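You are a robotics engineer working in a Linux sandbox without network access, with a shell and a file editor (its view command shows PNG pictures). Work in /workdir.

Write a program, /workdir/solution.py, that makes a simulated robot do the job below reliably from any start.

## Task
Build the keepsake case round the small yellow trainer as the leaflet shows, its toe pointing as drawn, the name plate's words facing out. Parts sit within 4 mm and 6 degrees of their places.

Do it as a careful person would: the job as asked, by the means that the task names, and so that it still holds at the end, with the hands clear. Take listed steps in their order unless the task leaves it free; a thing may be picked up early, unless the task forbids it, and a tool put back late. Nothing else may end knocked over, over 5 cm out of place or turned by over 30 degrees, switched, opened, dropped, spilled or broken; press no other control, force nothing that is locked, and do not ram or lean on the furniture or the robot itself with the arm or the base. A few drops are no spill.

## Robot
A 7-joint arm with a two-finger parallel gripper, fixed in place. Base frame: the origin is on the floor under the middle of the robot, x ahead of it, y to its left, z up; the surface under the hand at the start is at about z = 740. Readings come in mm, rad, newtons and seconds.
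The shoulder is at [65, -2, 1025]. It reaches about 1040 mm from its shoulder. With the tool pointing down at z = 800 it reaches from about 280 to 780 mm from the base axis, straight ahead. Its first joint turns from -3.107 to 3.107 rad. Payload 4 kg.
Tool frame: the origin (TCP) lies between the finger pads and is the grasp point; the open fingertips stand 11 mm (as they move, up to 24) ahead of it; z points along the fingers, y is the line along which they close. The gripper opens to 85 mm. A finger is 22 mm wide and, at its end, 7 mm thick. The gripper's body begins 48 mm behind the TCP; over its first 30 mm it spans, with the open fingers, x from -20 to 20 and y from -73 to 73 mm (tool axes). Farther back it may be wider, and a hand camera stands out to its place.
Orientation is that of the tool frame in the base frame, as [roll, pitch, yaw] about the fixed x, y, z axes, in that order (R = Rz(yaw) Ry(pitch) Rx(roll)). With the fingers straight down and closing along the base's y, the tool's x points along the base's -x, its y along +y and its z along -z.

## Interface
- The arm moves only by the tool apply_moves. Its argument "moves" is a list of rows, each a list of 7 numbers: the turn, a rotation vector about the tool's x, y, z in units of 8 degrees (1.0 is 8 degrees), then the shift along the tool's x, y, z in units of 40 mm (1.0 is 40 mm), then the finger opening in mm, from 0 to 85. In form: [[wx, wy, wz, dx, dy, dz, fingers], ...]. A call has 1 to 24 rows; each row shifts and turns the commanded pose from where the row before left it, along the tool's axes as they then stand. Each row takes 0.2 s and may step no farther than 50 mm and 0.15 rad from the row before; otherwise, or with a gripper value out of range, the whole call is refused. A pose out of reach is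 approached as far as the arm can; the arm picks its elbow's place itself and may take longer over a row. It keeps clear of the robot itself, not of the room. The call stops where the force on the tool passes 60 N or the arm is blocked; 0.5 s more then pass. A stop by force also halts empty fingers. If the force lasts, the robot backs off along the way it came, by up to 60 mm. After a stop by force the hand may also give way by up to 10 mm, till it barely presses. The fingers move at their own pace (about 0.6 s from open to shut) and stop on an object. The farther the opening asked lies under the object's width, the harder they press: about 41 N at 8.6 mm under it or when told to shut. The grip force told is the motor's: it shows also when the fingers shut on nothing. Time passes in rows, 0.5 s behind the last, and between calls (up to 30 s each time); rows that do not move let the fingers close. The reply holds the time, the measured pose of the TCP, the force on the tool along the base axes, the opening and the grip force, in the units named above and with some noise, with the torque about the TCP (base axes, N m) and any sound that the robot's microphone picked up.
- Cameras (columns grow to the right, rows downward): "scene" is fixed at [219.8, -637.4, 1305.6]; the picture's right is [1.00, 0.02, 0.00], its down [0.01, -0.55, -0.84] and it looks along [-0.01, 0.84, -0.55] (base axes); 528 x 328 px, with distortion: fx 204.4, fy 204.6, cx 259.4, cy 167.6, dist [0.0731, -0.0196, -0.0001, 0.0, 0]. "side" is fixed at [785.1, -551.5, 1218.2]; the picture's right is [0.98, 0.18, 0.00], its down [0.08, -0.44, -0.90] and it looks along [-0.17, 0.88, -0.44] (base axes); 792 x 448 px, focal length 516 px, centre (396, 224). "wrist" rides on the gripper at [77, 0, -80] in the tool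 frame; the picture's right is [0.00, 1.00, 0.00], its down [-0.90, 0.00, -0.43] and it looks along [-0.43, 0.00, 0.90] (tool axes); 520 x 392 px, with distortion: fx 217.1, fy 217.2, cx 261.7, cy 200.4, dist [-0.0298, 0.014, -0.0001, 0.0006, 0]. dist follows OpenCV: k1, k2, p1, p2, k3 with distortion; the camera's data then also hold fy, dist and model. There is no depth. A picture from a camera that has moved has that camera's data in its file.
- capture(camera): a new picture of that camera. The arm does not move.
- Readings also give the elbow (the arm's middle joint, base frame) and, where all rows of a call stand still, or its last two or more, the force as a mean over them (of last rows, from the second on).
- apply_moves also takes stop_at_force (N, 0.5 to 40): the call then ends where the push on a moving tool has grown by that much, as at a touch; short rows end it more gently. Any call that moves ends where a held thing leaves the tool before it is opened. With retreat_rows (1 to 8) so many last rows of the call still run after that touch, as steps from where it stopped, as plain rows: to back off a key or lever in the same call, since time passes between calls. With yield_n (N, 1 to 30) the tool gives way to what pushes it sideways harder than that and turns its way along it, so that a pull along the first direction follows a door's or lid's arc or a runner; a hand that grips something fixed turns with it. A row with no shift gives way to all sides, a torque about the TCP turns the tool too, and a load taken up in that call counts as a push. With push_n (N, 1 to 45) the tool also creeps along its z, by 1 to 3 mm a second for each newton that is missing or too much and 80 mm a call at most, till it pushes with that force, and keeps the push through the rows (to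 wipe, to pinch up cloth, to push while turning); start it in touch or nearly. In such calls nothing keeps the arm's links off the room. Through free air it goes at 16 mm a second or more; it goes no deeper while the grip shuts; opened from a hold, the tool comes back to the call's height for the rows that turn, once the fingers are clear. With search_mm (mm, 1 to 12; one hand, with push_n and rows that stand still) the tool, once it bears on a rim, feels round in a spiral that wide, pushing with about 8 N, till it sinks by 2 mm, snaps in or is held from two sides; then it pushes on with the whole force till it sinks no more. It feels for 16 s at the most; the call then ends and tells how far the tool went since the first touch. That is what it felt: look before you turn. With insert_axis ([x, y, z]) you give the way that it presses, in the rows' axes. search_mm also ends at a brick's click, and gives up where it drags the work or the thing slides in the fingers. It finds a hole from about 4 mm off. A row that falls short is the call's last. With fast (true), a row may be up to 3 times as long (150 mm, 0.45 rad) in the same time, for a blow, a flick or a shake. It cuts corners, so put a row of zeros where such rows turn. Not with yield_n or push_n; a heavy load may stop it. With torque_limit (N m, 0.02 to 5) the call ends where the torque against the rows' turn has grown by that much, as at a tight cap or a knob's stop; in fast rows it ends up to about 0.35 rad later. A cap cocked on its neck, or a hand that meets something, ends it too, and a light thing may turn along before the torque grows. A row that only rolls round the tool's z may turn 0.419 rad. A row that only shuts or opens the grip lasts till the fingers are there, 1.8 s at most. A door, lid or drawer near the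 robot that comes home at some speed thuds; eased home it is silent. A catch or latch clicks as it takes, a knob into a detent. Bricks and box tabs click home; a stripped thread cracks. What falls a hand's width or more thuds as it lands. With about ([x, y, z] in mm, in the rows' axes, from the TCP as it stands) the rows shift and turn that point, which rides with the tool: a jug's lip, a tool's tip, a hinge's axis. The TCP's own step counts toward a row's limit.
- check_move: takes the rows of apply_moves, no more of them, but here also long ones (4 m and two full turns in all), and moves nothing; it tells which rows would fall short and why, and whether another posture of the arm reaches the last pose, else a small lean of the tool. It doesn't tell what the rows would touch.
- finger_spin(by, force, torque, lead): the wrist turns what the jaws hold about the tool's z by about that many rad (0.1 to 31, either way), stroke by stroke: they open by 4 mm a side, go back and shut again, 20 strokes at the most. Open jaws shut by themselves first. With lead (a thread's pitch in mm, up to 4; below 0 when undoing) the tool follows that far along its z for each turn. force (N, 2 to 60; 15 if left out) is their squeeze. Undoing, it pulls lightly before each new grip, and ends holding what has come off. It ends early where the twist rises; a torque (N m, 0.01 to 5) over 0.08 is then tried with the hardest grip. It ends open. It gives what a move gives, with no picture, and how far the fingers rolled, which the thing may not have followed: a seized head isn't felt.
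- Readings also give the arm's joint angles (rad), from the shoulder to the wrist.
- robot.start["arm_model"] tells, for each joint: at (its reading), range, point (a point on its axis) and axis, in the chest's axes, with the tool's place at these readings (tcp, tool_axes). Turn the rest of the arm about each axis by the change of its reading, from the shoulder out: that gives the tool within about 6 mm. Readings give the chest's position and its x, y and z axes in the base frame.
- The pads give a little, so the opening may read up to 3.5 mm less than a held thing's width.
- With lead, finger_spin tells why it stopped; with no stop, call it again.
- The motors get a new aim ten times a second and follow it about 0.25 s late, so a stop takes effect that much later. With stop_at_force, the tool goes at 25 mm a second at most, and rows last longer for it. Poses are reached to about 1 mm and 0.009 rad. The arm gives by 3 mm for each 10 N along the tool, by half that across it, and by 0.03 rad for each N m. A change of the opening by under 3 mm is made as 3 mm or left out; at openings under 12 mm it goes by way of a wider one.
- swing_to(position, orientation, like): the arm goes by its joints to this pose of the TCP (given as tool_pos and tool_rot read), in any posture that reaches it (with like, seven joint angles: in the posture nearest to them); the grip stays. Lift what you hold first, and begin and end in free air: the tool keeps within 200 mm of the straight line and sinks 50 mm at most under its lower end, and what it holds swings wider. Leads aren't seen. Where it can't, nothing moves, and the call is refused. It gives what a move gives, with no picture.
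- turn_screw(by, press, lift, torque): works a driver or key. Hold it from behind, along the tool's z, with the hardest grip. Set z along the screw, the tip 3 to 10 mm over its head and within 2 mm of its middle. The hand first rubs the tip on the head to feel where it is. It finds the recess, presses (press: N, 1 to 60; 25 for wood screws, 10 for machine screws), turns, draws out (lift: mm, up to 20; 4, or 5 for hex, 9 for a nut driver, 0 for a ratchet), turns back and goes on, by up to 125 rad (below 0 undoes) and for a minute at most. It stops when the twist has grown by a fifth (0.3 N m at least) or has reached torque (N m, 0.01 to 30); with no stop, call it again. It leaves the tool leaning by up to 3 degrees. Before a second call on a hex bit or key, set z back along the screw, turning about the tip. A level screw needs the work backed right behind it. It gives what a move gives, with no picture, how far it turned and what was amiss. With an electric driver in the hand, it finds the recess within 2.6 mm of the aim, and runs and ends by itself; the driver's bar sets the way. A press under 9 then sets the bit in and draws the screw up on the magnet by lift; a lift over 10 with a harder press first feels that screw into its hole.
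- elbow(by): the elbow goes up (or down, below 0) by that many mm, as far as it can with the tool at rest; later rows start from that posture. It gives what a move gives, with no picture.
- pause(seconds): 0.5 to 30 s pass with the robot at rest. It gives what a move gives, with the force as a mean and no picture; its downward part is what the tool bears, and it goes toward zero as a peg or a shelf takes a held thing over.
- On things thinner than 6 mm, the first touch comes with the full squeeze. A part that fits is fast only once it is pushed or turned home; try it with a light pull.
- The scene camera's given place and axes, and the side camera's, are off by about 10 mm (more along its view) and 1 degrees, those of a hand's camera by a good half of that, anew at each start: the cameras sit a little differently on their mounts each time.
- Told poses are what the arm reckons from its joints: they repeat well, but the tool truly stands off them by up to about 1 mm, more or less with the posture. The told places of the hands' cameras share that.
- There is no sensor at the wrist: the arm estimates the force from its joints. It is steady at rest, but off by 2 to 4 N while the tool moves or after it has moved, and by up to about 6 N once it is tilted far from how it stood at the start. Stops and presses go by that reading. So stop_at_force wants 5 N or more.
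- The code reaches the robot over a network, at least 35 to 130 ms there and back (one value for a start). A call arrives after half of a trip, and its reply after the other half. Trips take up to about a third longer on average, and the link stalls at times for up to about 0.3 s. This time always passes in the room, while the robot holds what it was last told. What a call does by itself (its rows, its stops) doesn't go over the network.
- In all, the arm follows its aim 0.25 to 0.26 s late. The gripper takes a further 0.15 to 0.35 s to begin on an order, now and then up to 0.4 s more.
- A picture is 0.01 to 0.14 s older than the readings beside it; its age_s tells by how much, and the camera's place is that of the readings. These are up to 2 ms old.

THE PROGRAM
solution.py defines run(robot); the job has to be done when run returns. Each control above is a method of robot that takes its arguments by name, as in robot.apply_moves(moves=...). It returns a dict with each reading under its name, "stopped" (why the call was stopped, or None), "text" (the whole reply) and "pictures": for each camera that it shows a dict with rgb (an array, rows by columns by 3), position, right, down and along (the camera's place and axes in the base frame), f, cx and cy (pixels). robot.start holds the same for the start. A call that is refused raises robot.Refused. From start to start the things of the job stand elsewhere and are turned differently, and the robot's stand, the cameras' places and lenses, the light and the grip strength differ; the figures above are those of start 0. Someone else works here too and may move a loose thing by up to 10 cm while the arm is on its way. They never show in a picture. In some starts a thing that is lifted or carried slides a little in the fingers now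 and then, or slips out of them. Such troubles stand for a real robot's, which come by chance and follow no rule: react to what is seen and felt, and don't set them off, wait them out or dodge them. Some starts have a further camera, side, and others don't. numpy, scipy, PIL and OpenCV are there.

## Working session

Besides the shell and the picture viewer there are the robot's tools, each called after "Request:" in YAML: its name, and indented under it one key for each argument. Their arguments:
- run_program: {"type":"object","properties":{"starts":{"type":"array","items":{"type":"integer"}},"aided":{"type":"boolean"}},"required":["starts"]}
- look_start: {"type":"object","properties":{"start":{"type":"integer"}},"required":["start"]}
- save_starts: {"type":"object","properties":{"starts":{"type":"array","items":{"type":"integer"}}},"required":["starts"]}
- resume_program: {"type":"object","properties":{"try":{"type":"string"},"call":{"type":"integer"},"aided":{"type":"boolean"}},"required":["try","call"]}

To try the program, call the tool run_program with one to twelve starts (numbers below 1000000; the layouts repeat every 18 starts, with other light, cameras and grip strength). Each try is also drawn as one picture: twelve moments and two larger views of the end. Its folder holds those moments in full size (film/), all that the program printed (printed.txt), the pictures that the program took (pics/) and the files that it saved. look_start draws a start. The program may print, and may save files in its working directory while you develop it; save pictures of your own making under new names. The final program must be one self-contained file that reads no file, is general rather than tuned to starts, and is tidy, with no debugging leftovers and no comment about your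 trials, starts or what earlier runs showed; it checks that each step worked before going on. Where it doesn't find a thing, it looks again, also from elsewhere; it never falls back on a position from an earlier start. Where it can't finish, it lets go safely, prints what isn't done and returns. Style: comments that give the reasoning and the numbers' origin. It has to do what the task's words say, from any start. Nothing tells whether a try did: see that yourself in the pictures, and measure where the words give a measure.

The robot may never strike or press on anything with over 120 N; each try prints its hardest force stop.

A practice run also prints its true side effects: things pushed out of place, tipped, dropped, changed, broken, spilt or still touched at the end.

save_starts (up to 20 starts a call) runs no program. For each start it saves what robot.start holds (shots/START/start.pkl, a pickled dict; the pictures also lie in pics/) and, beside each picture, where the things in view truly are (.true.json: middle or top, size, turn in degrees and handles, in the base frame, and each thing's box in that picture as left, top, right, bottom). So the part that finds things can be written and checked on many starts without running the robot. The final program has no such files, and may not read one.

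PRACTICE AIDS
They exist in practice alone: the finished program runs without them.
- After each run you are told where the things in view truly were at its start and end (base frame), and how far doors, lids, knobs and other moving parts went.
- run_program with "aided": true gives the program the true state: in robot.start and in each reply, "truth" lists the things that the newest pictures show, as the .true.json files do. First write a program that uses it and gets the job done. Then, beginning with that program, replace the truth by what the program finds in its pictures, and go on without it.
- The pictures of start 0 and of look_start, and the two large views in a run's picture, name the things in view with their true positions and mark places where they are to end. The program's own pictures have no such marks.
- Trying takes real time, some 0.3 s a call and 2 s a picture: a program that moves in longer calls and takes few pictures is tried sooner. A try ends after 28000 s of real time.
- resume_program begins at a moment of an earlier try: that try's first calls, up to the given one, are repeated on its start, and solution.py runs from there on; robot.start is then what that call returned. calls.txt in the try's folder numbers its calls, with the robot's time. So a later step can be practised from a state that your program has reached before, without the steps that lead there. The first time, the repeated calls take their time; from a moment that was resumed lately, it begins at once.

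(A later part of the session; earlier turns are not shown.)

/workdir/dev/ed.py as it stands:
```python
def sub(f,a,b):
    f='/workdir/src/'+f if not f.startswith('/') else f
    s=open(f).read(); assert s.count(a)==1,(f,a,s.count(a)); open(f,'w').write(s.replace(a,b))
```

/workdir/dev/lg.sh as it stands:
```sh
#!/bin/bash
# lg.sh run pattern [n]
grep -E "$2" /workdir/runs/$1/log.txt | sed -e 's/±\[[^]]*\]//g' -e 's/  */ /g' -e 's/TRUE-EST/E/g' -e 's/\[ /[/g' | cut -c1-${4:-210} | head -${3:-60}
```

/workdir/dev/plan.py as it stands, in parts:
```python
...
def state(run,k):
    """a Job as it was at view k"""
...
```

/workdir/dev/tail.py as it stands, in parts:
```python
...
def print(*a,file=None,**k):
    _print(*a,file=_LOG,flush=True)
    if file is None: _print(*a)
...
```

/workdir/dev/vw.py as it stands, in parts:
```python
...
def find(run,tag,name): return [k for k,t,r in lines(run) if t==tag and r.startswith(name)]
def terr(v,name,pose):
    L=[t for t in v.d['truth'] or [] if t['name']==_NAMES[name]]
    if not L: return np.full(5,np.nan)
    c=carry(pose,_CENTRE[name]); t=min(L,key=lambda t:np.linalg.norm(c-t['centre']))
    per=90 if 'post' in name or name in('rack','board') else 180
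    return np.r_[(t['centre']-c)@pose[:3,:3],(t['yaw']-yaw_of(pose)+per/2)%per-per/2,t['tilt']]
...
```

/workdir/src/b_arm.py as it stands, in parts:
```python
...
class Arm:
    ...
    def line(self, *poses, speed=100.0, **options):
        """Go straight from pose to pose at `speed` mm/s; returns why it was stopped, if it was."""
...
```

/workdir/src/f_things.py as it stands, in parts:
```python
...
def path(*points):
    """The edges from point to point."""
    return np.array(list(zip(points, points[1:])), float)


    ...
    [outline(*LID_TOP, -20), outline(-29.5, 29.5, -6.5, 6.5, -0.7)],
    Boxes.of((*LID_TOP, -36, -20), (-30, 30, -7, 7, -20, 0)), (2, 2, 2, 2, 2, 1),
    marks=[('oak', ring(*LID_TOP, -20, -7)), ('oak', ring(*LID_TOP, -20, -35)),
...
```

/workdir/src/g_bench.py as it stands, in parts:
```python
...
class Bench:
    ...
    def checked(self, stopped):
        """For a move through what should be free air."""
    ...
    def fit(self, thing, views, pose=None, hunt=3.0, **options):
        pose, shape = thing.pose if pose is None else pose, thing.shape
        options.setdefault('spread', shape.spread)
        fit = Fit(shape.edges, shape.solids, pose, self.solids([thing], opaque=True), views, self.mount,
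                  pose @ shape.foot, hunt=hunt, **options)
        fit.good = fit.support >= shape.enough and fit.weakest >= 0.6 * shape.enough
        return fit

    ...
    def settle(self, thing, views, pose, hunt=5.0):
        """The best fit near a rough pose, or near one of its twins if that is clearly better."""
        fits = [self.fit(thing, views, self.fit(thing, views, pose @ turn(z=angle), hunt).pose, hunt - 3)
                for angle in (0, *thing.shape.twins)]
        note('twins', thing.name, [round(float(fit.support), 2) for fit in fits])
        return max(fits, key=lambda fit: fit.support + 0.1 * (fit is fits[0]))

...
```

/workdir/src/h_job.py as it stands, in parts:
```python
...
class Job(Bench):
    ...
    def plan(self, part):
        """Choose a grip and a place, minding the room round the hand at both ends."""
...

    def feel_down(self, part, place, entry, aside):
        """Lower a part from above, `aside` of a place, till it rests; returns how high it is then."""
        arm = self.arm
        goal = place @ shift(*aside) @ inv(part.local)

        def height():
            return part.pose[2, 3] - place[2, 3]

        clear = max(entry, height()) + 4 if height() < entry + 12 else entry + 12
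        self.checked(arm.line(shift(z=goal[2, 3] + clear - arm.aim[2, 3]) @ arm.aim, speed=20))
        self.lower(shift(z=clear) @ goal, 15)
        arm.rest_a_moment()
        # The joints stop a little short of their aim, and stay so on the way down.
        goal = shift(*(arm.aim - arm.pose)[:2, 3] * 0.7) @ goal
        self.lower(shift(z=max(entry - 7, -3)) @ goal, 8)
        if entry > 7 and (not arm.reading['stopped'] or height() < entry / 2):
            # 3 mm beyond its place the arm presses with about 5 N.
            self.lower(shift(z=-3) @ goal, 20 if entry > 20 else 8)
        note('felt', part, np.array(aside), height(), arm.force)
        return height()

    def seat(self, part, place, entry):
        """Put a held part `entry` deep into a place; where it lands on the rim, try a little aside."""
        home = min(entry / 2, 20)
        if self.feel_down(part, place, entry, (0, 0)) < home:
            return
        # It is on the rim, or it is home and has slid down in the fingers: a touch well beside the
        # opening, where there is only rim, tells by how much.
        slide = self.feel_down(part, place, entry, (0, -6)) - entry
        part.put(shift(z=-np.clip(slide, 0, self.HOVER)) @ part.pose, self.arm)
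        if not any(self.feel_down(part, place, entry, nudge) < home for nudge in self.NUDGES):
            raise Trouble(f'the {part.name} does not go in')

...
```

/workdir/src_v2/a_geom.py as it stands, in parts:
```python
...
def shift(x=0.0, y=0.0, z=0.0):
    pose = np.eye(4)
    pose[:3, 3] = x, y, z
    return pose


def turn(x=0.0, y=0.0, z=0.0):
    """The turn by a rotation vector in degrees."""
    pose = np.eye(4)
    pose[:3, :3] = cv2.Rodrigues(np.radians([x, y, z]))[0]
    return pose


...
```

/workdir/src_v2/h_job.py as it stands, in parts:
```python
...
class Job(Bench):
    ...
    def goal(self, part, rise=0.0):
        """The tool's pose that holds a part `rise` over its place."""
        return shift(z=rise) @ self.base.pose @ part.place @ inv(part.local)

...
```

View /tmp/m.png

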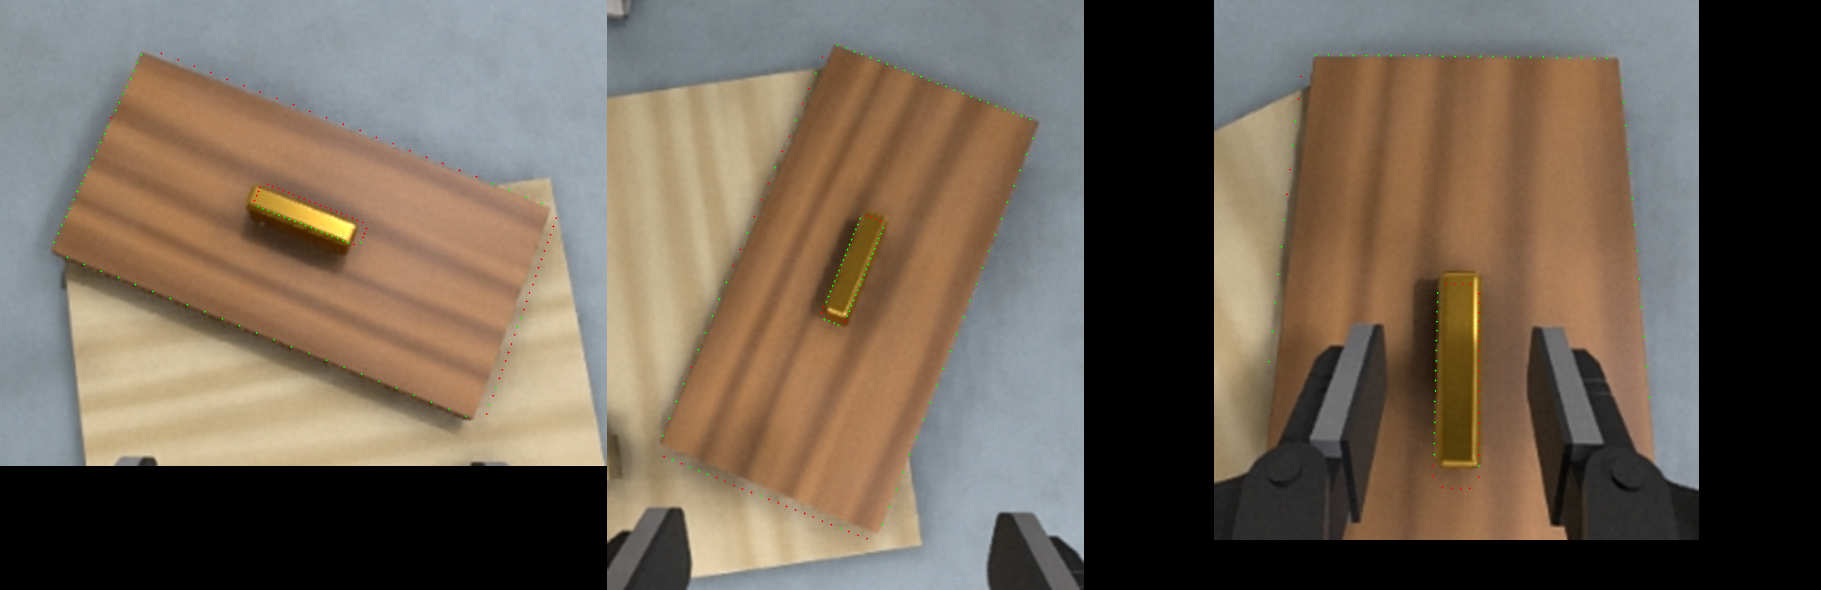

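```bash
cd /workdir && cat > /tmp/t6.py <<'EOF'
exec(open('/workdir/dev/plan.py').read())
for name,idx in (('lid',-1),('trainer',3)):
  for run in sorted(os.listdir('/workdir/runs')):
    if not run.startswith(('014','015')): continue
    ks=find(run,'located',name)
    if not ks: continue
    k=ks[0]; j,V=state(run,k); p=j.parts[idx]; vs=V[k-1:k+1]; out=[]
    a=j.fit(p,vs,j.fit(p,vs,p.pose,3).pose,0)
    b=j.fit(p,vs,j.fit(p,vs,p.pose,0,reaches=(12,8,5,3),spread=np.array(p.shape.spread)*3).pose,0)
    print(run,name,*['%.2f %s'%(f.support,terr(V[k],name,f.pose)[:4].round(1)) for f in (a,b)])
EOF
python3 /tmp/t6.py
```

```text
014_start18 lid 0.91 [-0.   1.4 -0.6  0.5] 0.92 [-0.4  1.6 -0.1  0.8]
014_start25 lid 0.90 [-0.5 -0.4 -0.2  0.3] 0.90 [-0.5 -0.4 -0.2  0.3]
014_start33 lid 0.94 [-0.9 -1.  -0.2  0.4] 0.94 [-0.9 -1.  -0.2  0.4]
015_start20 lid 0.53 [ -0.2 -12.7  -0.   -0.3] 0.54 [ -0.2 -12.5  -0.1  -0.3]
015_start21 lid 0.64 [ 4.1 -1.5 -4.2 -0.3] 0.87 [-1.2 -1.7 -0.1 -0. ]
015_start22 lid 0.88 [-0.9  0.1  0.1 -0.4] 0.88 [-1.1 -0.8  0.3 -0.2]
015_start25 lid 0.91 [-0.4 -0.4 -0.2  0.4] 0.93 [-0.4 -0.4 -0.2  0.4]
015_start26 lid 0.89 [-1.1  1.5  1.1 -0.4] 0.89 [-1.1  1.5  1.1 -0.4]
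015_start28 lid 0.98 [-0.4  0.8  0.  -0.2] 0.98 [-0.4  0.8  0.  -0.2]
015_start31 lid 0.88 [-0.9 -1.2  0.8 -0.1] 0.88 [-0.9 -1.2  0.8 -0.1]
015_start32 lid 0.91 [-0.4 -0.2  0.2  0.5] 0.91 [-0.4 -0.2  0.2  0.5]
015_start33 lid 0.95 [-1.  -0.9 -0.1  0.5] 0.95 [-1.  -0.9 -0.1  0.5]
015_start34 lid 0.78 [-4.8  0.4  1.7  0.2] 0.94 [-0.7 -0.   0.4  0.2]
015_start35 lid 0.92 [-0.6 -0.9 -0.7  0.4] 0.93 [-0.6 -0.9 -0.7  0.4]
014_start18 trainer 0.84 [-0.1  1.1 -1.6  0.5] 0.84 [ 0.   1.1 -2.   0.5]
014_start21 trainer 0.76 [-1.4 -2.1 -1.1 -0.3] 0.76 [-1.2 -2.  -1.6 -0.3]
014_start25 trainer 0.89 [ 0.2 -0.  -1.2  0.2] 0.90 [ 0.3 -0.  -1.3  0.2]
014_start26 trainer 0.87 [ 1.1 -0.5 -0.6  0.1] 0.90 [ 1.5 -0.5 -1.5 -0.3]
014_start28 trainer 0.83 [-0.1 -0.2 -1.8  0.5] 0.82 [ 0.2 -0.2 -2.5  0.4]
014_start31 trainer 0.87 [-0.3 -1.4 -1.3 -0.2] 0.87 [-0.2 -1.4 -1.7 -0.2]
014_start33 trainer 0.87 [-0.  -1.3 -1.9 -0.2] 0.87 [ 0.2 -1.3 -2.6 -0.2]
014_start34 trainer 0.81 [-0.3 -0.  -1.4 -0. ] 0.83 [ 0.   0.  -2.3 -0. ]
014_start35 trainer 0.82 [-0.2 -0.2 -0.9 -0.1] 0.80 [ 0.  -0.2 -1.5 -0.1]
015_start2 trainer 0.84 [-0.3  0.6 -1.6  0.9] 0.86 [-0.2  0.7 -2.   0.9]
015_start20 trainer 0.87 [-0.3 -0.1 -1.2  1. ] 0.86 [-0.1 -0.1 -1.6  0.9]
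015_start21 trainer 0.76 [-1.6 -2.1 -1.1 -0.2] 0.76 [-1.4 -2.  -1.6 -0.3]
015_start22 trainer 0.81 [-0.3 -1.2 -1.5 -0.3] 0.82 [-0.1 -1.1 -2.2 -0.3]
015_start25 trainer 0.90 [ 0.4 -0.1 -1.1  0.3] 0.90 [ 0.4 -0.1 -1.3  0.4]
015_start26 trainer 0.92 [ 1.  -0.6 -0.7  0.1] 0.91 [ 1.3 -0.6 -1.4 -0. ]
015_start28 trainer 0.82 [-0.5 -0.  -1.2  0.3] 0.81 [-0.3  0.  -1.8  0.2]
015_start31 trainer 0.84 [-0.4 -1.5 -1.4 -0.3] 0.84 [-0.3 -1.5 -1.6 -0.2]
015_start32 trainer 0.82 [ 0.5 -0.5 -1.  -0.3] 0.83 [ 0.7 -0.5 -1.7 -0.4]
015_start33 trainer 0.87 [-0.5 -1.2 -1.1 -0.2] 0.88 [-0.4 -1.2 -1.5 -0.2]
015_start34 trainer 0.82 [ 0.   0.1 -1.4  0.1] 0.84 [ 0.2  0.1 -2.   0.1]
015_start35 trainer 0.75 [-0.4 -0.5 -0.4 -0.2] 0.80 [ 0.  -0.4 -1.4 -0.2]
```

```bash
cd /workdir && cat > /tmp/e3.py <<'EOF'
exec(open('/workdir/dev/ed.py').read())
f='h_job.py'
sub(f,'''    def feel_down(self, part, place, entry, aside):
        """Lower a part from above, `aside` of a place, till it rests; returns how high it is then."""
''','''    def feel_down(self, part, place, entry, aside, clear):
        """Go `aside` of a place at the height `clear`, and down till the part rests; returns its height."""
''')
sub(f,'''        clear = max(entry, height()) + 4 if height() < entry + 12 else entry + 12
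        self.checked(arm.line(shift(z=goal[2, 3] + clear - arm.aim[2, 3]) @ arm.aim, speed=20))
''','''        if height() < clear:
            self.checked(arm.line(shift(z=goal[2, 3] + clear - arm.aim[2, 3]) @ arm.aim, speed=20))
''')
sub(f,'''        if self.feel_down(part, place, entry, (0, 0)) < home:
            return
''','''        height = self.feel_down(part, place, entry, (0, 0), entry + self.HOVER - 5)
        if height < home:
            return
''')
sub(f,'''        slide = self.feel_down(part, place, entry, (0, -6)) - entry
''','''        slide = self.feel_down(part, place, entry, (0, -6), entry + min(height + 4, self.HOVER)) - entry
''')
sub(f,'''entry, nudge) < home''','''entry, nudge, entry + 4) < home''')
sub('g_bench.py','''        fits = [self.fit(thing, views, self.fit(thing, views, pose @ turn(z=angle), hunt).pose, hunt - 3)
                for angle in (0, *thing.shape.twins)]
''','''        # Any one way of closing in may be caught by a wrong edge; bold outlines allow a second one.
        ways = [dict(hunt=hunt)] + [dict(hunt=0, reaches=(12, 8, 5, 3))] * (thing.bearer is None)
        fits = [max((self.fit(thing, views, self.fit(thing, views, pose @ turn(z=angle), **way).pose, hunt - 3)
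                     for way in ways), key=lambda fit: fit.support) for angle in (0, *thing.shape.twins)]
''')
sub('f_things.py','''(-30, 30, -7, 7, -20, 0)), (2, 2, 2, 2, 2, 1),''','''(-30, 30, -7, 7, -20, 0)), (2, 2, 2, 2, 2, 1), enough=0.72,''')
EOF
python3 /tmp/e3.py && bash dev/mk.sh; grep -h "placed: lid" runs/015*/log.txt | sed -e 's/.*sup \([0-9./]*\).*TRUE-EST.*} /\1 /' | tr -s ' ' | tr '\n' ' '; echo; grep -h "before the grip: lid" runs/015*/log.txt | grep -o "sup [0-9./]*" | tr '\n' ' '; cat > /tmp/t6.py <<'EOF'
exec(open('/workdir/dev/plan.py').read())
for run in ('015_start21','015_start34','015_start20'):
    k=find(run,'located','lid')[0]; j,V=state(run,k); p=j.parts[-1]; f=j.settle(p,V[k-1:k+1],p.pose,3); print(f.support,terr(V[k],'lid',f.pose))
EOF
python3 /tmp/t6.py
```

```text
1387 solution.py
0.93/0.90 [ 0.28 -0.97 0.12 0.03 0.13 0.16] 0.99/0.98 [ 1.29 -0.64 -0.04 0.18 0.08 -0.07] 0.93/0.89 [-0.24 0.05 0.22 0.06 0.27 -0.13] 0.96/0.93 [-0.05 0.13 0.1 -0.01 0.09 0.02] 0.92/0.91 [-1.16 -0.14 0.13 0.09 -0.74 -0.27] 0.93/0.93 [-1.21 -0.05 0.23 0.26 -0.17 -0.09] 0.93/0.91 [ 0.13 -1.67 -0.05 0.19 0.07 -0.01] 0.86/0.76 [ 1.51 -0.51 0.13 -0.1 0.35 -0. ] 0.99/0.98 [-0.69 -0.2 -0.01 0.18 0.1 -0.03] 0.98/0.98 [-1.06 0.29 0.22 -0.07 -0.17 -0.3 ] 0.87/0.81 [-0.07 0.24 0.06 -0.04 0.16 0.39] 
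sup 0.91/0.91 sup 0.98/0.97 sup 0.64/0.60 sup 0.68/0.64 sup 0.86/0.82 sup 0.98/0.97 sup 0.93/0.90 sup 0.99/0.98 sup 0.80/0.74 sup 0.81/0.76 sup 0.97/0.95 sup 0.97/0.94 sup 0.82/0.76 sup 0.97/0.97 sup 0.87/0.87 sup 0.88/0.88 sup 0.91/0.88 sup 0.91/0.88 sup 0.86/0.74 sup 0.97/0.91 sup 0.89/0.87 sup 0.78/0.75 0.8802816901408451 [-1.2  -1.75 -0.17 -0.05  0.  ]
0.9392857142857143 [-0.69 -0.02  0.39  0.23  4.  ]
0.5352112676056338 [ -0.28 -12.49  -0.03  -0.32   0.  ]
```

Request:
run_program:
  starts: [36,37,38,39,40,41,42,43,44,45,46,47]

```text
start 36: the program ran to its end; ended at 521 s after 248 calls; force stops 0; side effects: none; picture: runs/016_start36/film.png
truly, at the start (base frame, mm): oak case base middle [534.0, 333.0, 750.0], turned -147.0 degrees; case back wall middle [300.0, 584.0, 809.0], turned 48.0 degrees; grooved post middle [664.0, 127.0, 809.0], turned -46.0 degrees; grooved post middle [706.0, 84.0, 809.0], turned -46.0 degrees; small yellow trainer middle [780.0, 195.0, 785.0], turned 44.0 degrees; short pane middle [356.0, 440.0, 799.0], turned 48.0 degrees; short pane middle [449.0, 544.0, 799.0], turned 48.0 degrees; long pane middle [350.0, 539.0, 799.0], turned 48.0 degrees; name plate middle [647.0, 69.0, 764.0], turned -46.0 degrees; oak case lid middle [804.0, 0.0, 766.0], turned -135.0 degrees
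truly, at the end (base frame, mm): oak case base middle [522.0, 325.0, 750.0], turned -148.0 degrees; case back wall middle [554.0, 274.0, 804.0], turned -148.0 degrees; grooved post middle [597.0, 418.0, 804.0], turned -147.0 degrees; grooved post middle [764.0, 116.0, 764.0], turned -52.0 degrees; small yellow trainer middle [780.0, 195.0, 785.0], turned 44.0 degrees; short pane middle [356.0, 440.0, 799.0], turned 48.0 degrees; short pane middle [449.0, 544.0, 799.0], turned 48.0 degrees; long pane middle [350.0, 539.0, 799.0], turned 48.0 degrees; name plate middle [647.0, 69.0, 764.0], turned -46.0 degrees; oak case lid middle [804.0, -1.0, 766.0], turned -135.0 degrees; case lid board middle [791.0, 104.0, 752.0], turned -46.0 degrees
slipped right post [704.73  82.52 946.74   0.09   0.06 -46.51] [704.91  82.65 867.34   0.     0.   -46.37]
Trouble with the right post: the right post slipped out of the fingers.
Trouble with the right post: the right post is not where the kit keeps it.
Trouble with the right post: the right post is not where the kit keeps it.
Trouble with the right post: the right post is not where the kit keeps it.
Trouble with the right post: the right post is not where the kit keeps it.
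Trouble with the right post: the right post is not where the kit keeps it.
Stopped: the right post could not be put in. Not in place: right post, trainer, left pane, right pane, long pane, name plate, lid.
cpu 51

start 37: the program ran to its end; ended at 644 s after 338 calls; force stops 0; side effects: none; picture: runs/016_start37/film.png
truly, at the start (base frame, mm): oak case base middle [448.0, 219.0, 750.0], turned 22.0 degrees; case back wall middle [228.0, 447.0, 809.0], turned 49.0 degrees; grooved post middle [543.0, -5.0, 809.0], turned -37.0 degrees; grooved post middle [591.0, -41.0, 809.0], turned -37.0 degrees; small yellow trainer middle [646.0, 81.0, 785.0], turned 53.0 degrees; short pane middle [286.0, 303.0, 799.0], turned 49.0 degrees; short pane middle [378.0, 408.0, 799.0], turned 49.0 degrees; long pane middle [279.0, 402.0, 799.0], turned 49.0 degrees; name plate middle [535.0, -65.0, 764.0], turned -37.0 degrees; oak case lid middle [805.0, -52.0, 767.0], turned 11.0 degrees; pane rack middle [281.0, 400.0, 753.0], turned -41.0 degrees; leaflet middle [665.0, 410.0, 873.0], turned -47.0 degrees
truly, at the end (base frame, mm): oak case base middle [448.0, 219.0, 750.0], turned 22.0 degrees; case back wall middle [425.0, 275.0, 805.0], turned 22.0 degrees; grooved post middle [358.0, 140.0, 805.0], turned 22.0 degrees; grooved post middle [567.0, 224.0, 805.0], turned 112.0 degrees; small yellow trainer middle [444.0, 227.0, 797.0], turned 19.0 degrees; short pane middle [339.0, 187.0, 810.0], turned 112.0 degrees; short pane middle [548.0, 271.0, 810.0], turned 112.0 degrees; long pane middle [462.0, 182.0, 810.0], turned 22.0 degrees; name plate middle [473.0, 158.0, 767.0], turned 22.0 degrees; oak case lid middle [444.0,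 229.0, 870.0], turned 22.0 degrees; leaflet middle [665.0, 410.0, 873.0], turned -47.0 degrees; pane rack middle [281.0, 400.0, 753.0], turned -41.0 degrees; case lid board middle [672.0, -8.0, 752.0], turned -37.0 degrees
Trouble with the trainer: the trainer is not seen in its place.
The case is built.
cpu 42

start 38: the program ran to its end; ended at 646 s after 314 calls; force stops 0; side effects: none; picture: runs/016_start38/film.png
truly, at the start (base frame, mm): oak case base middle [589.0, 336.0, 750.0], turned 56.0 degrees; case back wall middle [369.0, 552.0, 809.0], turned 41.0 degrees; grooved post middle [669.0, 122.0, 809.0], turned -46.0 degrees; grooved post middle [710.0, 78.0, 809.0], turned -46.0 degrees; small yellow trainer middle [784.0, 189.0, 785.0], turned 44.0 degrees; short pane middle [405.0, 402.0, 799.0], turned 41.0 degrees; short pane middle [512.0, 493.0, 799.0], turned 41.0 degrees; long pane middle [413.0, 501.0, 799.0], turned 41.0 degrees; name plate middle [651.0, 64.0, 764.0], turned -46.0 degrees; oak case lid middle [915.0, 26.0, 767.0], turned 82.0 degrees; pane rack middle [414.0, 499.0, 753.0], turned -49.0 degrees
truly, at the end (base frame, mm): oak case base middle [557.0, 315.0, 750.0], turned 64.0 degrees; case back wall middle [503.0, 342.0, 804.0], turned 64.0 degrees; grooved post middle [542.0, 196.0, 804.0], turned 63.0 degrees; grooved post middle [643.0, 398.0, 804.0], turned 154.0 degrees; small yellow trainer middle [548.0, 320.0, 797.0], turned 64.0 degrees; short pane middle [497.0, 219.0, 810.0], turned -26.0 degrees; short pane middle [597.0, 421.0, 810.0], turned -26.0 degrees; long pane middle [592.0, 297.0, 810.0], turned 63.0 degrees; name plate middle [616.0, 286.0, 767.0], turned 63.0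 degrees; oak case lid middle [547.0, 319.0, 870.0], turned 63.0 degrees; pane rack middle [414.0, 499.0, 753.0], turned -49.0 degrees; leaflet middle [766.0, 529.0, 873.0], turned -45.0 degrees; case lid board middle [795.0, 97.0, 752.0], turned -46.0 degrees
slipped back wall [368.4  551.98 939.23   0.09   0.03  40.79] [368.78 552.09 868.33   0.     0.    40.57]
Trouble with the back wall: the back wall slipped out of the fingers.
The case is built.
cpu 43

start 39: the program ran to its end; ended at 581 s after 298 calls; force stops 0; side effects: none; picture: runs/016_start39/film.png
truly, at the start (base frame, mm): oak case base middle [609.0, 335.0, 750.0], turned -133.0 degrees; case back wall middle [354.0, 511.0, 809.0], turned 58.0 degrees; grooved post middle [687.0, 67.0, 809.0], turned -36.0 degrees; grooved post middle [736.0, 32.0, 809.0], turned -36.0 degrees; small yellow trainer middle [789.0, 154.0, 785.0], turned 54.0 degrees; short pane middle [435.0, 379.0, 799.0], turned 58.0 degrees; short pane middle [509.0, 498.0, 799.0], turned 58.0 degrees; long pane middle [412.0, 475.0, 799.0], turned 58.0 degrees; name plate middle [680.0, 7.0, 764.0], turned -36.0 degrees; oak case lid middle [915.0, 2.0, 767.0], turned -156.0 degrees; pane rack middle [414.0, 474.0, 753.0], turned -32.0 degrees
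truly, at the end (base frame, mm): oak case base middle [592.0, 309.0, 750.0], turned -119.0 degrees; case back wall middle [645.0, 279.0, 804.0], turned -119.0 degrees; grooved post middle [612.0, 427.0, 805.0], turned -119.0 degrees; grooved post middle [502.0, 230.0, 805.0], turned -29.0 degrees; small yellow trainer middle [598.0, 306.0, 797.0], turned -122.0 degrees; short pane middle [657.0, 402.0, 810.0], turned -29.0 degrees; short pane middle [546.0, 205.0, 810.0], turned -29.0 degrees; long pane middle [557.0, 328.0, 810.0], turned 61.0 degrees; name plate middle [535.0, 341.0, 767.0], turned -120.0 degrees; oak case lid middle [602.0, 304.0, 870.0], turned -119.0 degrees; pane rack middle [414.0, 474.0, 753.0], turned -32.0 degrees; leaflet middle [873.0, 459.0, 873.0], turned -50.0 degrees; case lid board middle [816.0, 67.0, 752.0], turned -36.0 degrees
The case is built.
cpu 41

start 40: the program ran to its end; ended at 556 s after 287 calls; force stops 0; side effects: kc end1 is still touched; picture: runs/016_start40/film.png
truly, at the start (base frame, mm): oak case base middle [568.0, 385.0, 750.0], turned 44.0 degrees; case back wall middle [358.0, 606.0, 809.0], turned 42.0 degrees; grooved post middle [643.0, 194.0, 809.0], turned -38.0 degrees; grooved post middle [690.0, 158.0, 809.0], turned -38.0 degrees; small yellow trainer middle [747.0, 278.0, 785.0], turned 52.0 degrees; short pane middle [399.0, 457.0, 799.0], turned 42.0 degrees; short pane middle [503.0, 551.0, 799.0], turned 42.0 degrees; long pane middle [404.0, 556.0, 799.0], turned 42.0 degrees; name plate middle [634.0, 134.0, 764.0], turned -38.0 degrees; oak case lid middle [822.0, 73.0, 765.0], turned -138.0 degrees; case lid board middle [772.0, 190.0, 752.0], turned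 -38.0 degrees
truly, at the end (base frame, mm): oak case base middle [537.0, 361.0, 750.0], turned 63.0 degrees; case back wall middle [483.0, 388.0, 804.0], turned 63.0 degrees; grooved post middle [520.0, 242.0, 804.0], turned 63.0 degrees; grooved post middle [624.0, 443.0, 804.0], turned 153.0 degrees; small yellow trainer middle [527.0, 365.0, 797.0], turned 63.0 degrees; short pane middle [476.0, 264.0, 810.0], turned -27.0 degrees; short pane middle [512.0, 555.0, 799.0], turned 42.0 degrees; long pane middle [404.0, 556.0, 799.0], turned 42.0 degrees; name plate middle [634.0, 134.0, 764.0], turned -38.0 degrees; oak case lid middle [822.0, 73.0, 765.0], turned -138.0 degrees; pane rack middle [406.0, 554.0, 753.0], turned -48.0 degrees; leaflet middle [758.0, 636.0, 873.0], turned -43.0 degrees
Trouble with the right pane: the arm was stopped on its way (stopped in row 2: the force on the tool changed by as much as was asked; the commanded pose now lies on the row's line, as far along as the tool got).
Trouble with the right pane: the arm was stopped on its way (stopped in row 2: the force on the tool changed by as much as was asked; the commanded pose now lies on the row's line, as far along as the tool got).
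Trouble with the right pane: the arm was stopped on its way (stopped in row 10: the force on the tool changed by as much as was asked; the commanded pose now lies on the row's line, as far along as the tool got).
Trouble with the right pane: the arm was stopped on its way (stopped in row 10: the force on the tool changed by as much as was asked; the commanded pose now lies on the row's line, as far along as the tool got).
Trouble with the right pane: the arm was stopped on its way (stopped in row 10: the force on the tool changed by as much as was asked; the commanded pose now lies on the row's line, as far along as the tool got).
Trouble with the right pane: the arm was stopped on its way (stopped in row 10: the force on the tool changed by as much as was asked; the commanded pose now lies on the row's line, as far along as the tool got).
Stopped: the right pane could not be put in. Not in place: right pane, long pane, name plate, lid.
While clearing up: the right pane does not go in.
cpu 40

start 41: the program ran to its end; ended at 772 s after 410 calls; force stops 0; side effects: none; picture: runs/016_start41/film.png
truly, at the start (base frame, mm): oak case base middle [474.0, 343.0, 750.0], turned 147.0 degrees; case back wall middle [258.0, 625.0, 809.0], turned 50.0 degrees; grooved post middle [608.0, 188.0, 809.0], turned -42.0 degrees; grooved post middle [652.0, 148.0, 809.0], turned -42.0 degrees; small yellow trainer middle [718.0, 263.0, 785.0], turned 48.0 degrees; short pane middle [318.0, 482.0, 799.0], turned 50.0 degrees; short pane middle [408.0, 589.0, 799.0], turned 50.0 degrees; long pane middle [310.0, 581.0, 799.0], turned 50.0 degrees; name plate middle [594.0, 129.0, 764.0], turned -42.0 degrees; oak case lid middle [806.0, 49.0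, 767.0], turned -100.0 degrees
truly, at the end (base frame, mm): oak case base middle [475.0, 344.0, 750.0], turned 147.0 degrees; case back wall middle [442.0, 293.0, 804.0], turned 147.0 degrees; grooved post middle [591.0, 316.0, 804.0], turned 147.0 degrees; grooved post middle [401.0, 438.0, 804.0], turned -122.0 degrees; small yellow trainer middle [469.0, 334.0, 797.0], turned 148.0 degrees; short pane middle [565.0, 274.0, 810.0], turned 57.0 degrees; short pane middle [374.0, 396.0, 810.0], turned 57.0 degrees; long pane middle [496.0, 377.0, 810.0], turned -33.0 degrees; name plate middle [510.0, 399.0, 767.0], turned 147.0 degrees; oak case lid middle [469.0, 334.0, 870.0], turned -33.0 degrees; case lid board middle [736.0, 173.0, 752.0], turned -42.0 degrees; pane rack middle [311.0, 579.0, 753.0], turned -40.0 degrees; leaflet middle [707.0, 617.0, 873.0], turned -41.0 degrees
Trouble with the trainer: the trainer is not seen in its place.
Trouble with the lid: the lid does not go in.
SLID lid [-0.77 -0.    2.15  0.   -0.01  0.  ]
The case is built.
cpu 44

start 42: the program ran to its end; ended at 659 s after 311 calls; force stops 0; side effects: none; picture: runs/016_start42/film.png
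truly, at the start (base frame, mm): oak case base middle [563.0, 262.0, 750.0], turned 55.0 degrees; case back wall middle [317.0, 520.0, 809.0], turned 45.0 degrees; grooved post middle [632.0, 79.0, 809.0], turned -45.0 degrees; grooved post middle [674.0, 37.0, 809.0], turned -45.0 degrees; small yellow trainer middle [745.0, 149.0, 785.0], turned 45.0 degrees; short pane middle [367.0, 373.0, 799.0], turned 45.0 degrees; short pane middle [465.0, 473.0, 799.0], turned 45.0 degrees; long pane middle [366.0, 472.0, 799.0], turned 45.0 degrees; name plate middle [615.0, 20.0, 764.0], turned -45.0 degrees; oak case lid middle [837.0, -66.0, 765.0], turned 18.0 degrees; case lid board middle [759.0, 58.0, 752.0], turned -45.0 degrees
truly, at the end (base frame, mm): oak case base middle [563.0, 262.0, 750.0], turned 55.0 degrees; case back wall middle [514.0, 297.0, 804.0], turned 55.0 degrees; grooved post middle [530.0, 147.0, 804.0], turned 54.0 degrees; grooved post middle [661.0, 332.0, 804.0], turned 145.0 degrees; small yellow trainer middle [555.0, 268.0, 797.0], turned 54.0 degrees; short pane middle [489.0, 176.0, 810.0], turned -35.0 degrees; short pane middle [619.0, 361.0, 810.0], turned -35.0 degrees; long pane middle [595.0, 239.0, 810.0], turned 55.0 degrees; name plate middle [617.0, 225.0, 767.0], turned 54.0 degrees; oak case lid middle [554.0, 269.0, 870.0], turned 54.0 degrees; pane rack middle [367.0, 471.0, 753.0], turned -45.0 degrees; leaflet middle [715.0, 533.0, 873.0], turned -49.0 degrees; case lid board middle [759.0, 58.0, 752.0], turned -45.0 degrees
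The case is built.
cpu 43

start 43: the program ran to its end; ended at 407 s after 176 calls; force stops 0; side effects: none; picture: runs/016_start43/film.png
truly, at the start (base frame, mm): oak case base middle [597.0, 330.0, 750.0], turned -135.0 degrees; case back wall middle [353.0, 561.0, 809.0], turned 44.0 degrees; grooved post middle [650.0, 114.0, 809.0], turned -49.0 degrees; grooved post middle [690.0, 69.0, 809.0], turned -49.0 degrees; small yellow trainer middle [769.0, 176.0, 785.0], turned 41.0 degrees; short pane middle [398.0, 413.0, 799.0], turned 44.0 degrees; short pane middle [499.0, 510.0, 799.0], turned 44.0 degrees; long pane middle [400.0, 512.0, 799.0], turned 44.0 degrees; name plate middle [630.0, 57.0, 764.0], turned -49.0 degrees; oak case lid middle [817.0, 36.0, 767.0], turned 41.0 degrees; pane rack middle [402.0, 511.0, 753.0], turned -46.0 degrees; leaflet middle [834.0, 507.0, 873.0], turned -42.0 degrees; case lid board middle [776.0, 84.0, 752.0], turned -49.0 degrees
truly, at the end (base frame, mm): oak case base middle [597.0, 330.0, 750.0], turned -135.0 degrees; case back wall middle [675.0, 265.0, 766.0], turned -125.0 degrees; grooved post middle [650.0, 114.0, 809.0], turned -49.0 degrees; grooved post middle [690.0, 69.0, 809.0], turned -49.0 degrees; small yellow trainer middle [769.0, 176.0, 785.0], turned 41.0 degrees; short pane middle [398.0, 413.0, 799.0], turned 44.0 degrees; short pane middle [499.0, 510.0, 799.0], turned 44.0 degrees; long pane middle [400.0, 512.0, 799.0], turned 44.0 degrees; name plate middle [630.0, 57.0, 764.0], turned -49.0 degrees; oak case lid middle [817.0, 36.0, 767.0], turned 41.0 degrees; pane rack middle [402.0, 511.0, 753.0], turned -46.0 degrees
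slipped back wall [ 630.28  301.98 1015.78   -0.21    0.26 -127.48] [352.94 561.13 867.78   0.     0.    43.87]
Trouble with the back wall: the back wall slipped out of the fingers.
Trouble with the back wall: the back wall is not where the kit keeps it.
Trouble with the back wall: the back wall is not where the kit keeps it.
Trouble with the back wall: the back wall is not where the kit keeps it.
Trouble with the back wall: the back wall is not where the kit keeps it.
Trouble with the back wall: the back wall is not where the kit keeps it.
Stopped: the back wall could not be put in. Not in place: back wall, left post, right post, trainer, left pane, right pane, long pane, name plate, lid.
cpu 52

start 44: the program ran to its end; ended at 622 s after 303 calls; force stops 0; side effects: none; picture: runs/016_start44/film.png
truly, at the start (base frame, mm): oak case base middle [607.0, 282.0, 750.0], turned 70.0 degrees; case back wall middle [360.0, 518.0, 809.0], turned 56.0 degrees; grooved post middle [705.0, 70.0, 809.0], turned -46.0 degrees; grooved post middle [747.0, 27.0, 809.0], turned -46.0 degrees; small yellow trainer middle [820.0, 138.0, 785.0], turned 44.0 degrees; short pane middle [434.0, 383.0, 799.0], turned 56.0 degrees; short pane middle [513.0, 498.0, 799.0], turned 56.0 degrees; long pane middle [416.0, 480.0, 799.0], turned 56.0 degrees; name plate middle [688.0, 12.0, 764.0], turned -46.0 degrees; oak case lid middle [952.0, -16.0, 767.0], turned -62.0 degrees
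truly, at the end (base frame, mm): oak case base middle [572.0, 264.0, 750.0], turned 71.0 degrees; case back wall middle [515.0, 284.0, 804.0], turned 71.0 degrees; grooved post middle [572.0, 144.0, 804.0], turned 71.0 degrees; grooved post middle [647.0, 357.0, 804.0], turned 160.0 degrees; small yellow trainer middle [561.0, 268.0, 797.0], turned 72.0 degrees; short pane middle [524.0, 161.0, 810.0], turned -19.0 degrees; short pane middle [599.0, 374.0, 810.0], turned -19.0 degrees; long pane middle [610.0, 251.0, 810.0], turned 71.0 degrees; name plate middle [634.0, 242.0, 767.0], turned 70.0 degrees; oak case lid middle [562.0, 268.0, 870.0], turned -109.0 degrees; pane rack middle [418.0, 479.0, 753.0], turned -34.0 degrees; leaflet middle [924.0, 417.0, 873.0], turned -31.0 degrees; case lid board middle [832.0, 47.0, 752.0], turned -46.0 degrees
The case is built.
cpu 41

start 45: the program ran to its end; ended at 381 s after 176 calls; force stops 0; side effects: none; picture: runs/016_start45/film.png
truly, at the start (base frame, mm): oak case base middle [434.0, 272.0, 750.0], turned -132.0 degrees; case back wall middle [231.0, 480.0, 809.0], turned 42.0 degrees; grooved post middle [539.0, 14.0, 809.0], turned -38.0 degrees; grooved post middle [586.0, -22.0, 809.0], turned -38.0 degrees; small yellow trainer middle [643.0, 98.0, 785.0], turned 52.0 degrees; short pane middle [271.0, 331.0, 799.0], turned 42.0 degrees; short pane middle [375.0, 424.0, 799.0], turned 42.0 degrees; long pane middle [276.0, 430.0, 799.0], turned 42.0 degrees; name plate middle [530.0, -46.0, 764.0], turned -38.0 degrees; oak case lid middle [777.0, -58.0, 767.0], turned -33.0 degrees; pane rack middle [277.0, 428.0, 753.0], turned -48.0 degrees; leaflet middle [701.0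, 394.0, 873.0], turned -44.0 degrees
truly, at the end (base frame, mm): oak case base middle [434.0, 272.0, 750.0], turned -132.0 degrees; case back wall middle [535.0, 186.0, 757.0], turned -134.0 degrees; grooved post middle [539.0, 14.0, 809.0], turned -38.0 degrees; grooved post middle [586.0, -22.0, 809.0], turned -38.0 degrees; small yellow trainer middle [643.0, 98.0, 785.0], turned 52.0 degrees; short pane middle [270.0, 331.0, 799.0], turned 42.0 degrees; short pane middle [375.0, 424.0, 799.0], turned 42.0 degrees; long pane middle [276.0, 430.0, 799.0], turned 42.0 degrees; name plate middle [530.0, -46.0, 764.0], turned -38.0 degrees; oak case lid middle [777.0, -58.0, 767.0], turned -33.0 degrees; pane rack middle [277.0, 428.0, 753.0], turned -48.0 degrees; leaflet middle [701.0, 394.0, 873.0], turned -44.0 degrees
slipped back wall [ 478.85  232.77 1017.75   -0.11    0.24 -131.99] [230.07 481.09 867.95   0.     0.    41.96]
Trouble with the back wall: the back wall slipped out of the fingers.
Trouble with the back wall: the back wall is not where the kit keeps it.
Trouble with the back wall: the back wall is not where the kit keeps it.
Trouble with the back wall: the back wall is not where the kit keeps it.
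Trouble with the back wall: the back wall is not where the kit keeps it.
Trouble with the back wall: the back wall is not where the kit keeps it.
Stopped: the back wall could not be put in. Not in place: back wall, left post, right post, trainer, left pane, right pane, long pane, name plate, lid.
cpu 53

start 46: the program ran to its end; ended at 505 s after 237 calls; force stops 0; side effects: none; picture: runs/016_start46/film.png
truly, at the start (base frame, mm): oak case base middle [515.0, 301.0, 750.0], turned -152.0 degrees; case back wall middle [267.0, 556.0, 809.0], turned 46.0 degrees; grooved post middle [592.0, 132.0, 809.0], turned -42.0 degrees; grooved post middle [636.0, 92.0, 809.0], turned -42.0 degrees; small yellow trainer middle [702.0, 208.0, 785.0], turned 48.0 degrees; short pane middle [319.0, 410.0, 799.0], turned 46.0 degrees; short pane middle [416.0, 511.0, 799.0], turned 46.0 degrees; long pane middle [317.0, 509.0, 799.0], turned 46.0 degrees; name plate middle [578.0, 73.0, 764.0], turned -42.0 degrees; oak case lid middle [865.0, 72.0, 767.0], turned -14.0 degrees; case lid board middle [720.0, 117.0, 752.0], turned -42.0 degrees; leaflet middle [742.0, 497.0, 873.0], turned -48.0 degrees
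truly, at the end (base frame, mm): oak case base middle [515.0, 301.0, 750.0], turned -152.0 degrees; case back wall middle [544.0, 248.0, 804.0], turned -152.0 degrees; grooved post middle [597.0, 389.0, 804.0], turned -151.0 degrees; grooved post middle [397.0, 283.0, 804.0], turned -63.0 degrees; small yellow trainer middle [702.0, 208.0, 785.0], turned 48.0 degrees; short pane middle [319.0, 410.0, 799.0], turned 46.0 degrees; short pane middle [416.0, 511.0, 799.0], turned 46.0 degrees; long pane middle [317.0, 509.0, 799.0], turned 46.0 degrees; name plate middle [578.0, 73.0, 764.0], turned -42.0 degrees; oak case lid middle [865.0, 72.0, 767.0], turned -14.0 degrees; case lid board middle [720.0, 117.0, 752.0], turned -42.0 degrees
slipped right post [397.32 283.26 958.62  -0.12   0.03 -61.7 ] [636.02  91.71 867.42   0.     0.   -42.01]
Trouble with the right post: the right post slipped out of the fingers.
Trouble with the right post: the right post is not where the kit keeps it.
Trouble with the right post: the right post is not where the kit keeps it.
Trouble with the right post: the right post is not where the kit keeps it.
Trouble with the right post: the right post is not where the kit keeps it.
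Trouble with the right post: the right post is not where the kit keeps it.
Stopped: the right post could not be put in. Not in place: right post, trainer, left pane, right pane, long pane, name plate, lid.
cpu 52

start 47: the program ran to its end; ended at 606 s after 295 calls; force stops 0; side effects: none; picture: runs/016_start47/film.png
truly, at the start (base frame, mm): oak case base middle [336.0, 259.0, 750.0], turned 46.0 degrees; case back wall middle [162.0, 521.0, 809.0], turned 43.0 degrees; grooved post middle [485.0, 66.0, 809.0], turned -43.0 degrees; grooved post middle [529.0, 25.0, 809.0], turned -43.0 degrees; small yellow trainer middle [596.0, 140.0, 785.0], turned 47.0 degrees; short pane middle [206.0, 373.0, 799.0], turned 43.0 degrees; short pane middle [308.0, 468.0, 799.0], turned 43.0 degrees; long pane middle [209.0, 472.0, 799.0], turned 43.0 degrees; name plate middle [471.0, 7.0, 764.0], turned -43.0 degrees; oak case lid middle [740.0, -17.0, 767.0], turned 147.0 degrees; pane rack middle [210.0, 470.0, 753.0], turned -47.0 degrees
truly, at the end (base frame, mm): oak case base middle [336.0, 259.0, 750.0], turned 46.0 degrees; case back wall middle [293.0, 301.0, 804.0], turned 46.0 degrees; grooved post middle [286.0, 151.0, 804.0], turned 46.0 degrees; grooved post middle [444.0, 313.0, 804.0], turned 136.0 degrees; small yellow trainer middle [328.0, 267.0, 797.0], turned 46.0 degrees; short pane middle [250.0, 186.0, 810.0], turned -44.0 degrees; short pane middle [408.0, 348.0, 810.0], turned -44.0 degrees; long pane middle [365.0, 232.0, 810.0], turned 46.0 degrees; name plate middle [384.0, 214.0, 767.0], turned 46.0 degrees; oak case lid middle [329.0, 267.0, 870.0], turned -134.0 degrees; pane rack middle [210.0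, 470.0, 753.0], turned -47.0 degrees; leaflet middle [602.0, 508.0, 873.0], turned -49.0 degrees; case lid board middle [613.0, 50.0, 752.0], turned -43.0 degrees
The case is built.
cpu 43
```

```bash
cd /workdir && ls runs/016_start43/film | tail -4; cat > /tmp/t7.py <<'EOF'
exec(open('/workdir/dev/vw.py').read())
ims=[]
for run,off in (('016_start36',1),('016_start43',None),('016_start45',None),('015_start2',1),('014_start31',None)):
    f=sorted(glob.glob(f'/workdir/runs/{run}/film/*'))
    print(run,[os.path.basename(x) for x in f[-3:]],cv2.imread(f[-1]).shape)
EOF
python3 /tmp/t7.py; bash dev/lg.sh 016_start40 "right pane|stopped=" 100 210 | sed -n '/located: right pane/,$p' | head -16
```

```text
08_247s.png
09_304s.png
10_361s.png
11_407s.png
016_start36 ['09_365s.png', '10_457s.png', '11_521s.png'] (400, 640, 3)
016_start43 ['09_304s.png', '10_361s.png', '11_407s.png'] (400, 640, 3)
016_start45 ['09_284s.png', '10_338s.png', '11_381s.png'] (400, 640, 3)
015_start2 ['09_585s.png', '10_771s.png', '11_920s.png'] (400, 640, 3)
014_start31 ['09_454s.png', '10_571s.png', '11_685s.png'] (400, 640, 3)
 386.8 v34 located: right pane {sup 0.92/0.92 n103 d [0. 0. -0.1 0. 0. -0. ] }
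 386.8 v34 plan: right pane 4.6 [-4.44 0. -12.8 177.27 0. 31.26]
 395.8 v35 before the grip: right pane {sup 0.95/0.95 n209 d [0.1 -0.1 -0.1 -0.1 0. -0. ] } {sup 0.94/0.93 n108 d [0.1 -0.2 0. -0.1 0. 0. ] }
 402.3 v36 gripped: right pane 3.1 [0. 0. -0.39 0. 0.12 0. ] {sup 0.81/0.78 n43 d [-0.4 0.1 1.5 -0.2 0.4 -0.1] } believed
 404.0 v36 plan: right pane 4.5 [-4.44 0. -12.8 177.27 0. 31.26]
 [apply_moves] 412.7 stopped=stopped in row 2: the force on the tool changed by as much as was asked; the commanded pose now lies on the row's line, as far along as the tool got sound=None F=[0.8, -0.5, -1.9] g
Trouble with the right pane: the arm was stopped on its way (stopped in row 2: the force on the tool changed by as much as was asked; the commanded pose now lies on the row's line, as far along as the tool got)
 412.7 v36 plan: right pane 4.5 [-4.44 0. -12.8 177.27 0. 31.26]
 [apply_moves] 416.0 stopped=stopped in row 2: the force on the tool changed by as much as was asked; the commanded pose now lies on the row's line, as far along as the tool got sound=None F=[-0.3, 0.8, -0.5] g
Trouble with the right pane: the arm was stopped on its way (stopped in row 2: the force on the tool changed by as much as was asked; the commanded pose now lies on the row's line, as far along as the tool got)
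 [apply_moves] 426.4 stopped=stopped in row 10: the force on the tool changed by as much as was asked; the commanded pose now lies on the row's line, as far along as the tool got sound=None F=[0.3, 0.8, -2.4] g
Trouble with the right pane: the arm was stopped on its way (stopped in row 10: the force on the tool changed by as much as was asked; the commanded pose now lies on the row's line, as far along as the tool got
 [apply_moves] 435.4 stopped=stopped in row 10: the force on the tool changed by as much as was asked; the commanded pose now lies on the row's line, as far along as the tool got sound=None F=[0.8, -0.2, -1.8] 
Trouble with the right pane: the arm was stopped on its way (stopped in row 10: the force on the tool changed by as much as was asked; the commanded pose now lies on the row's line, as far along as the tool got
 [apply_moves] 444.4 stopped=stopped in row 10: the force on the tool changed by as much as was asked; the commanded pose now lies on the row's line, as far along as the tool got sound=None F=[-0.9, 1.6, -1.4] 
Trouble with the right pane: the arm was stopped on its way (stopped in row 10: the force on the tool changed by as much as was asked; the commanded pose now lies on the row's line, as far along as the tool got
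```

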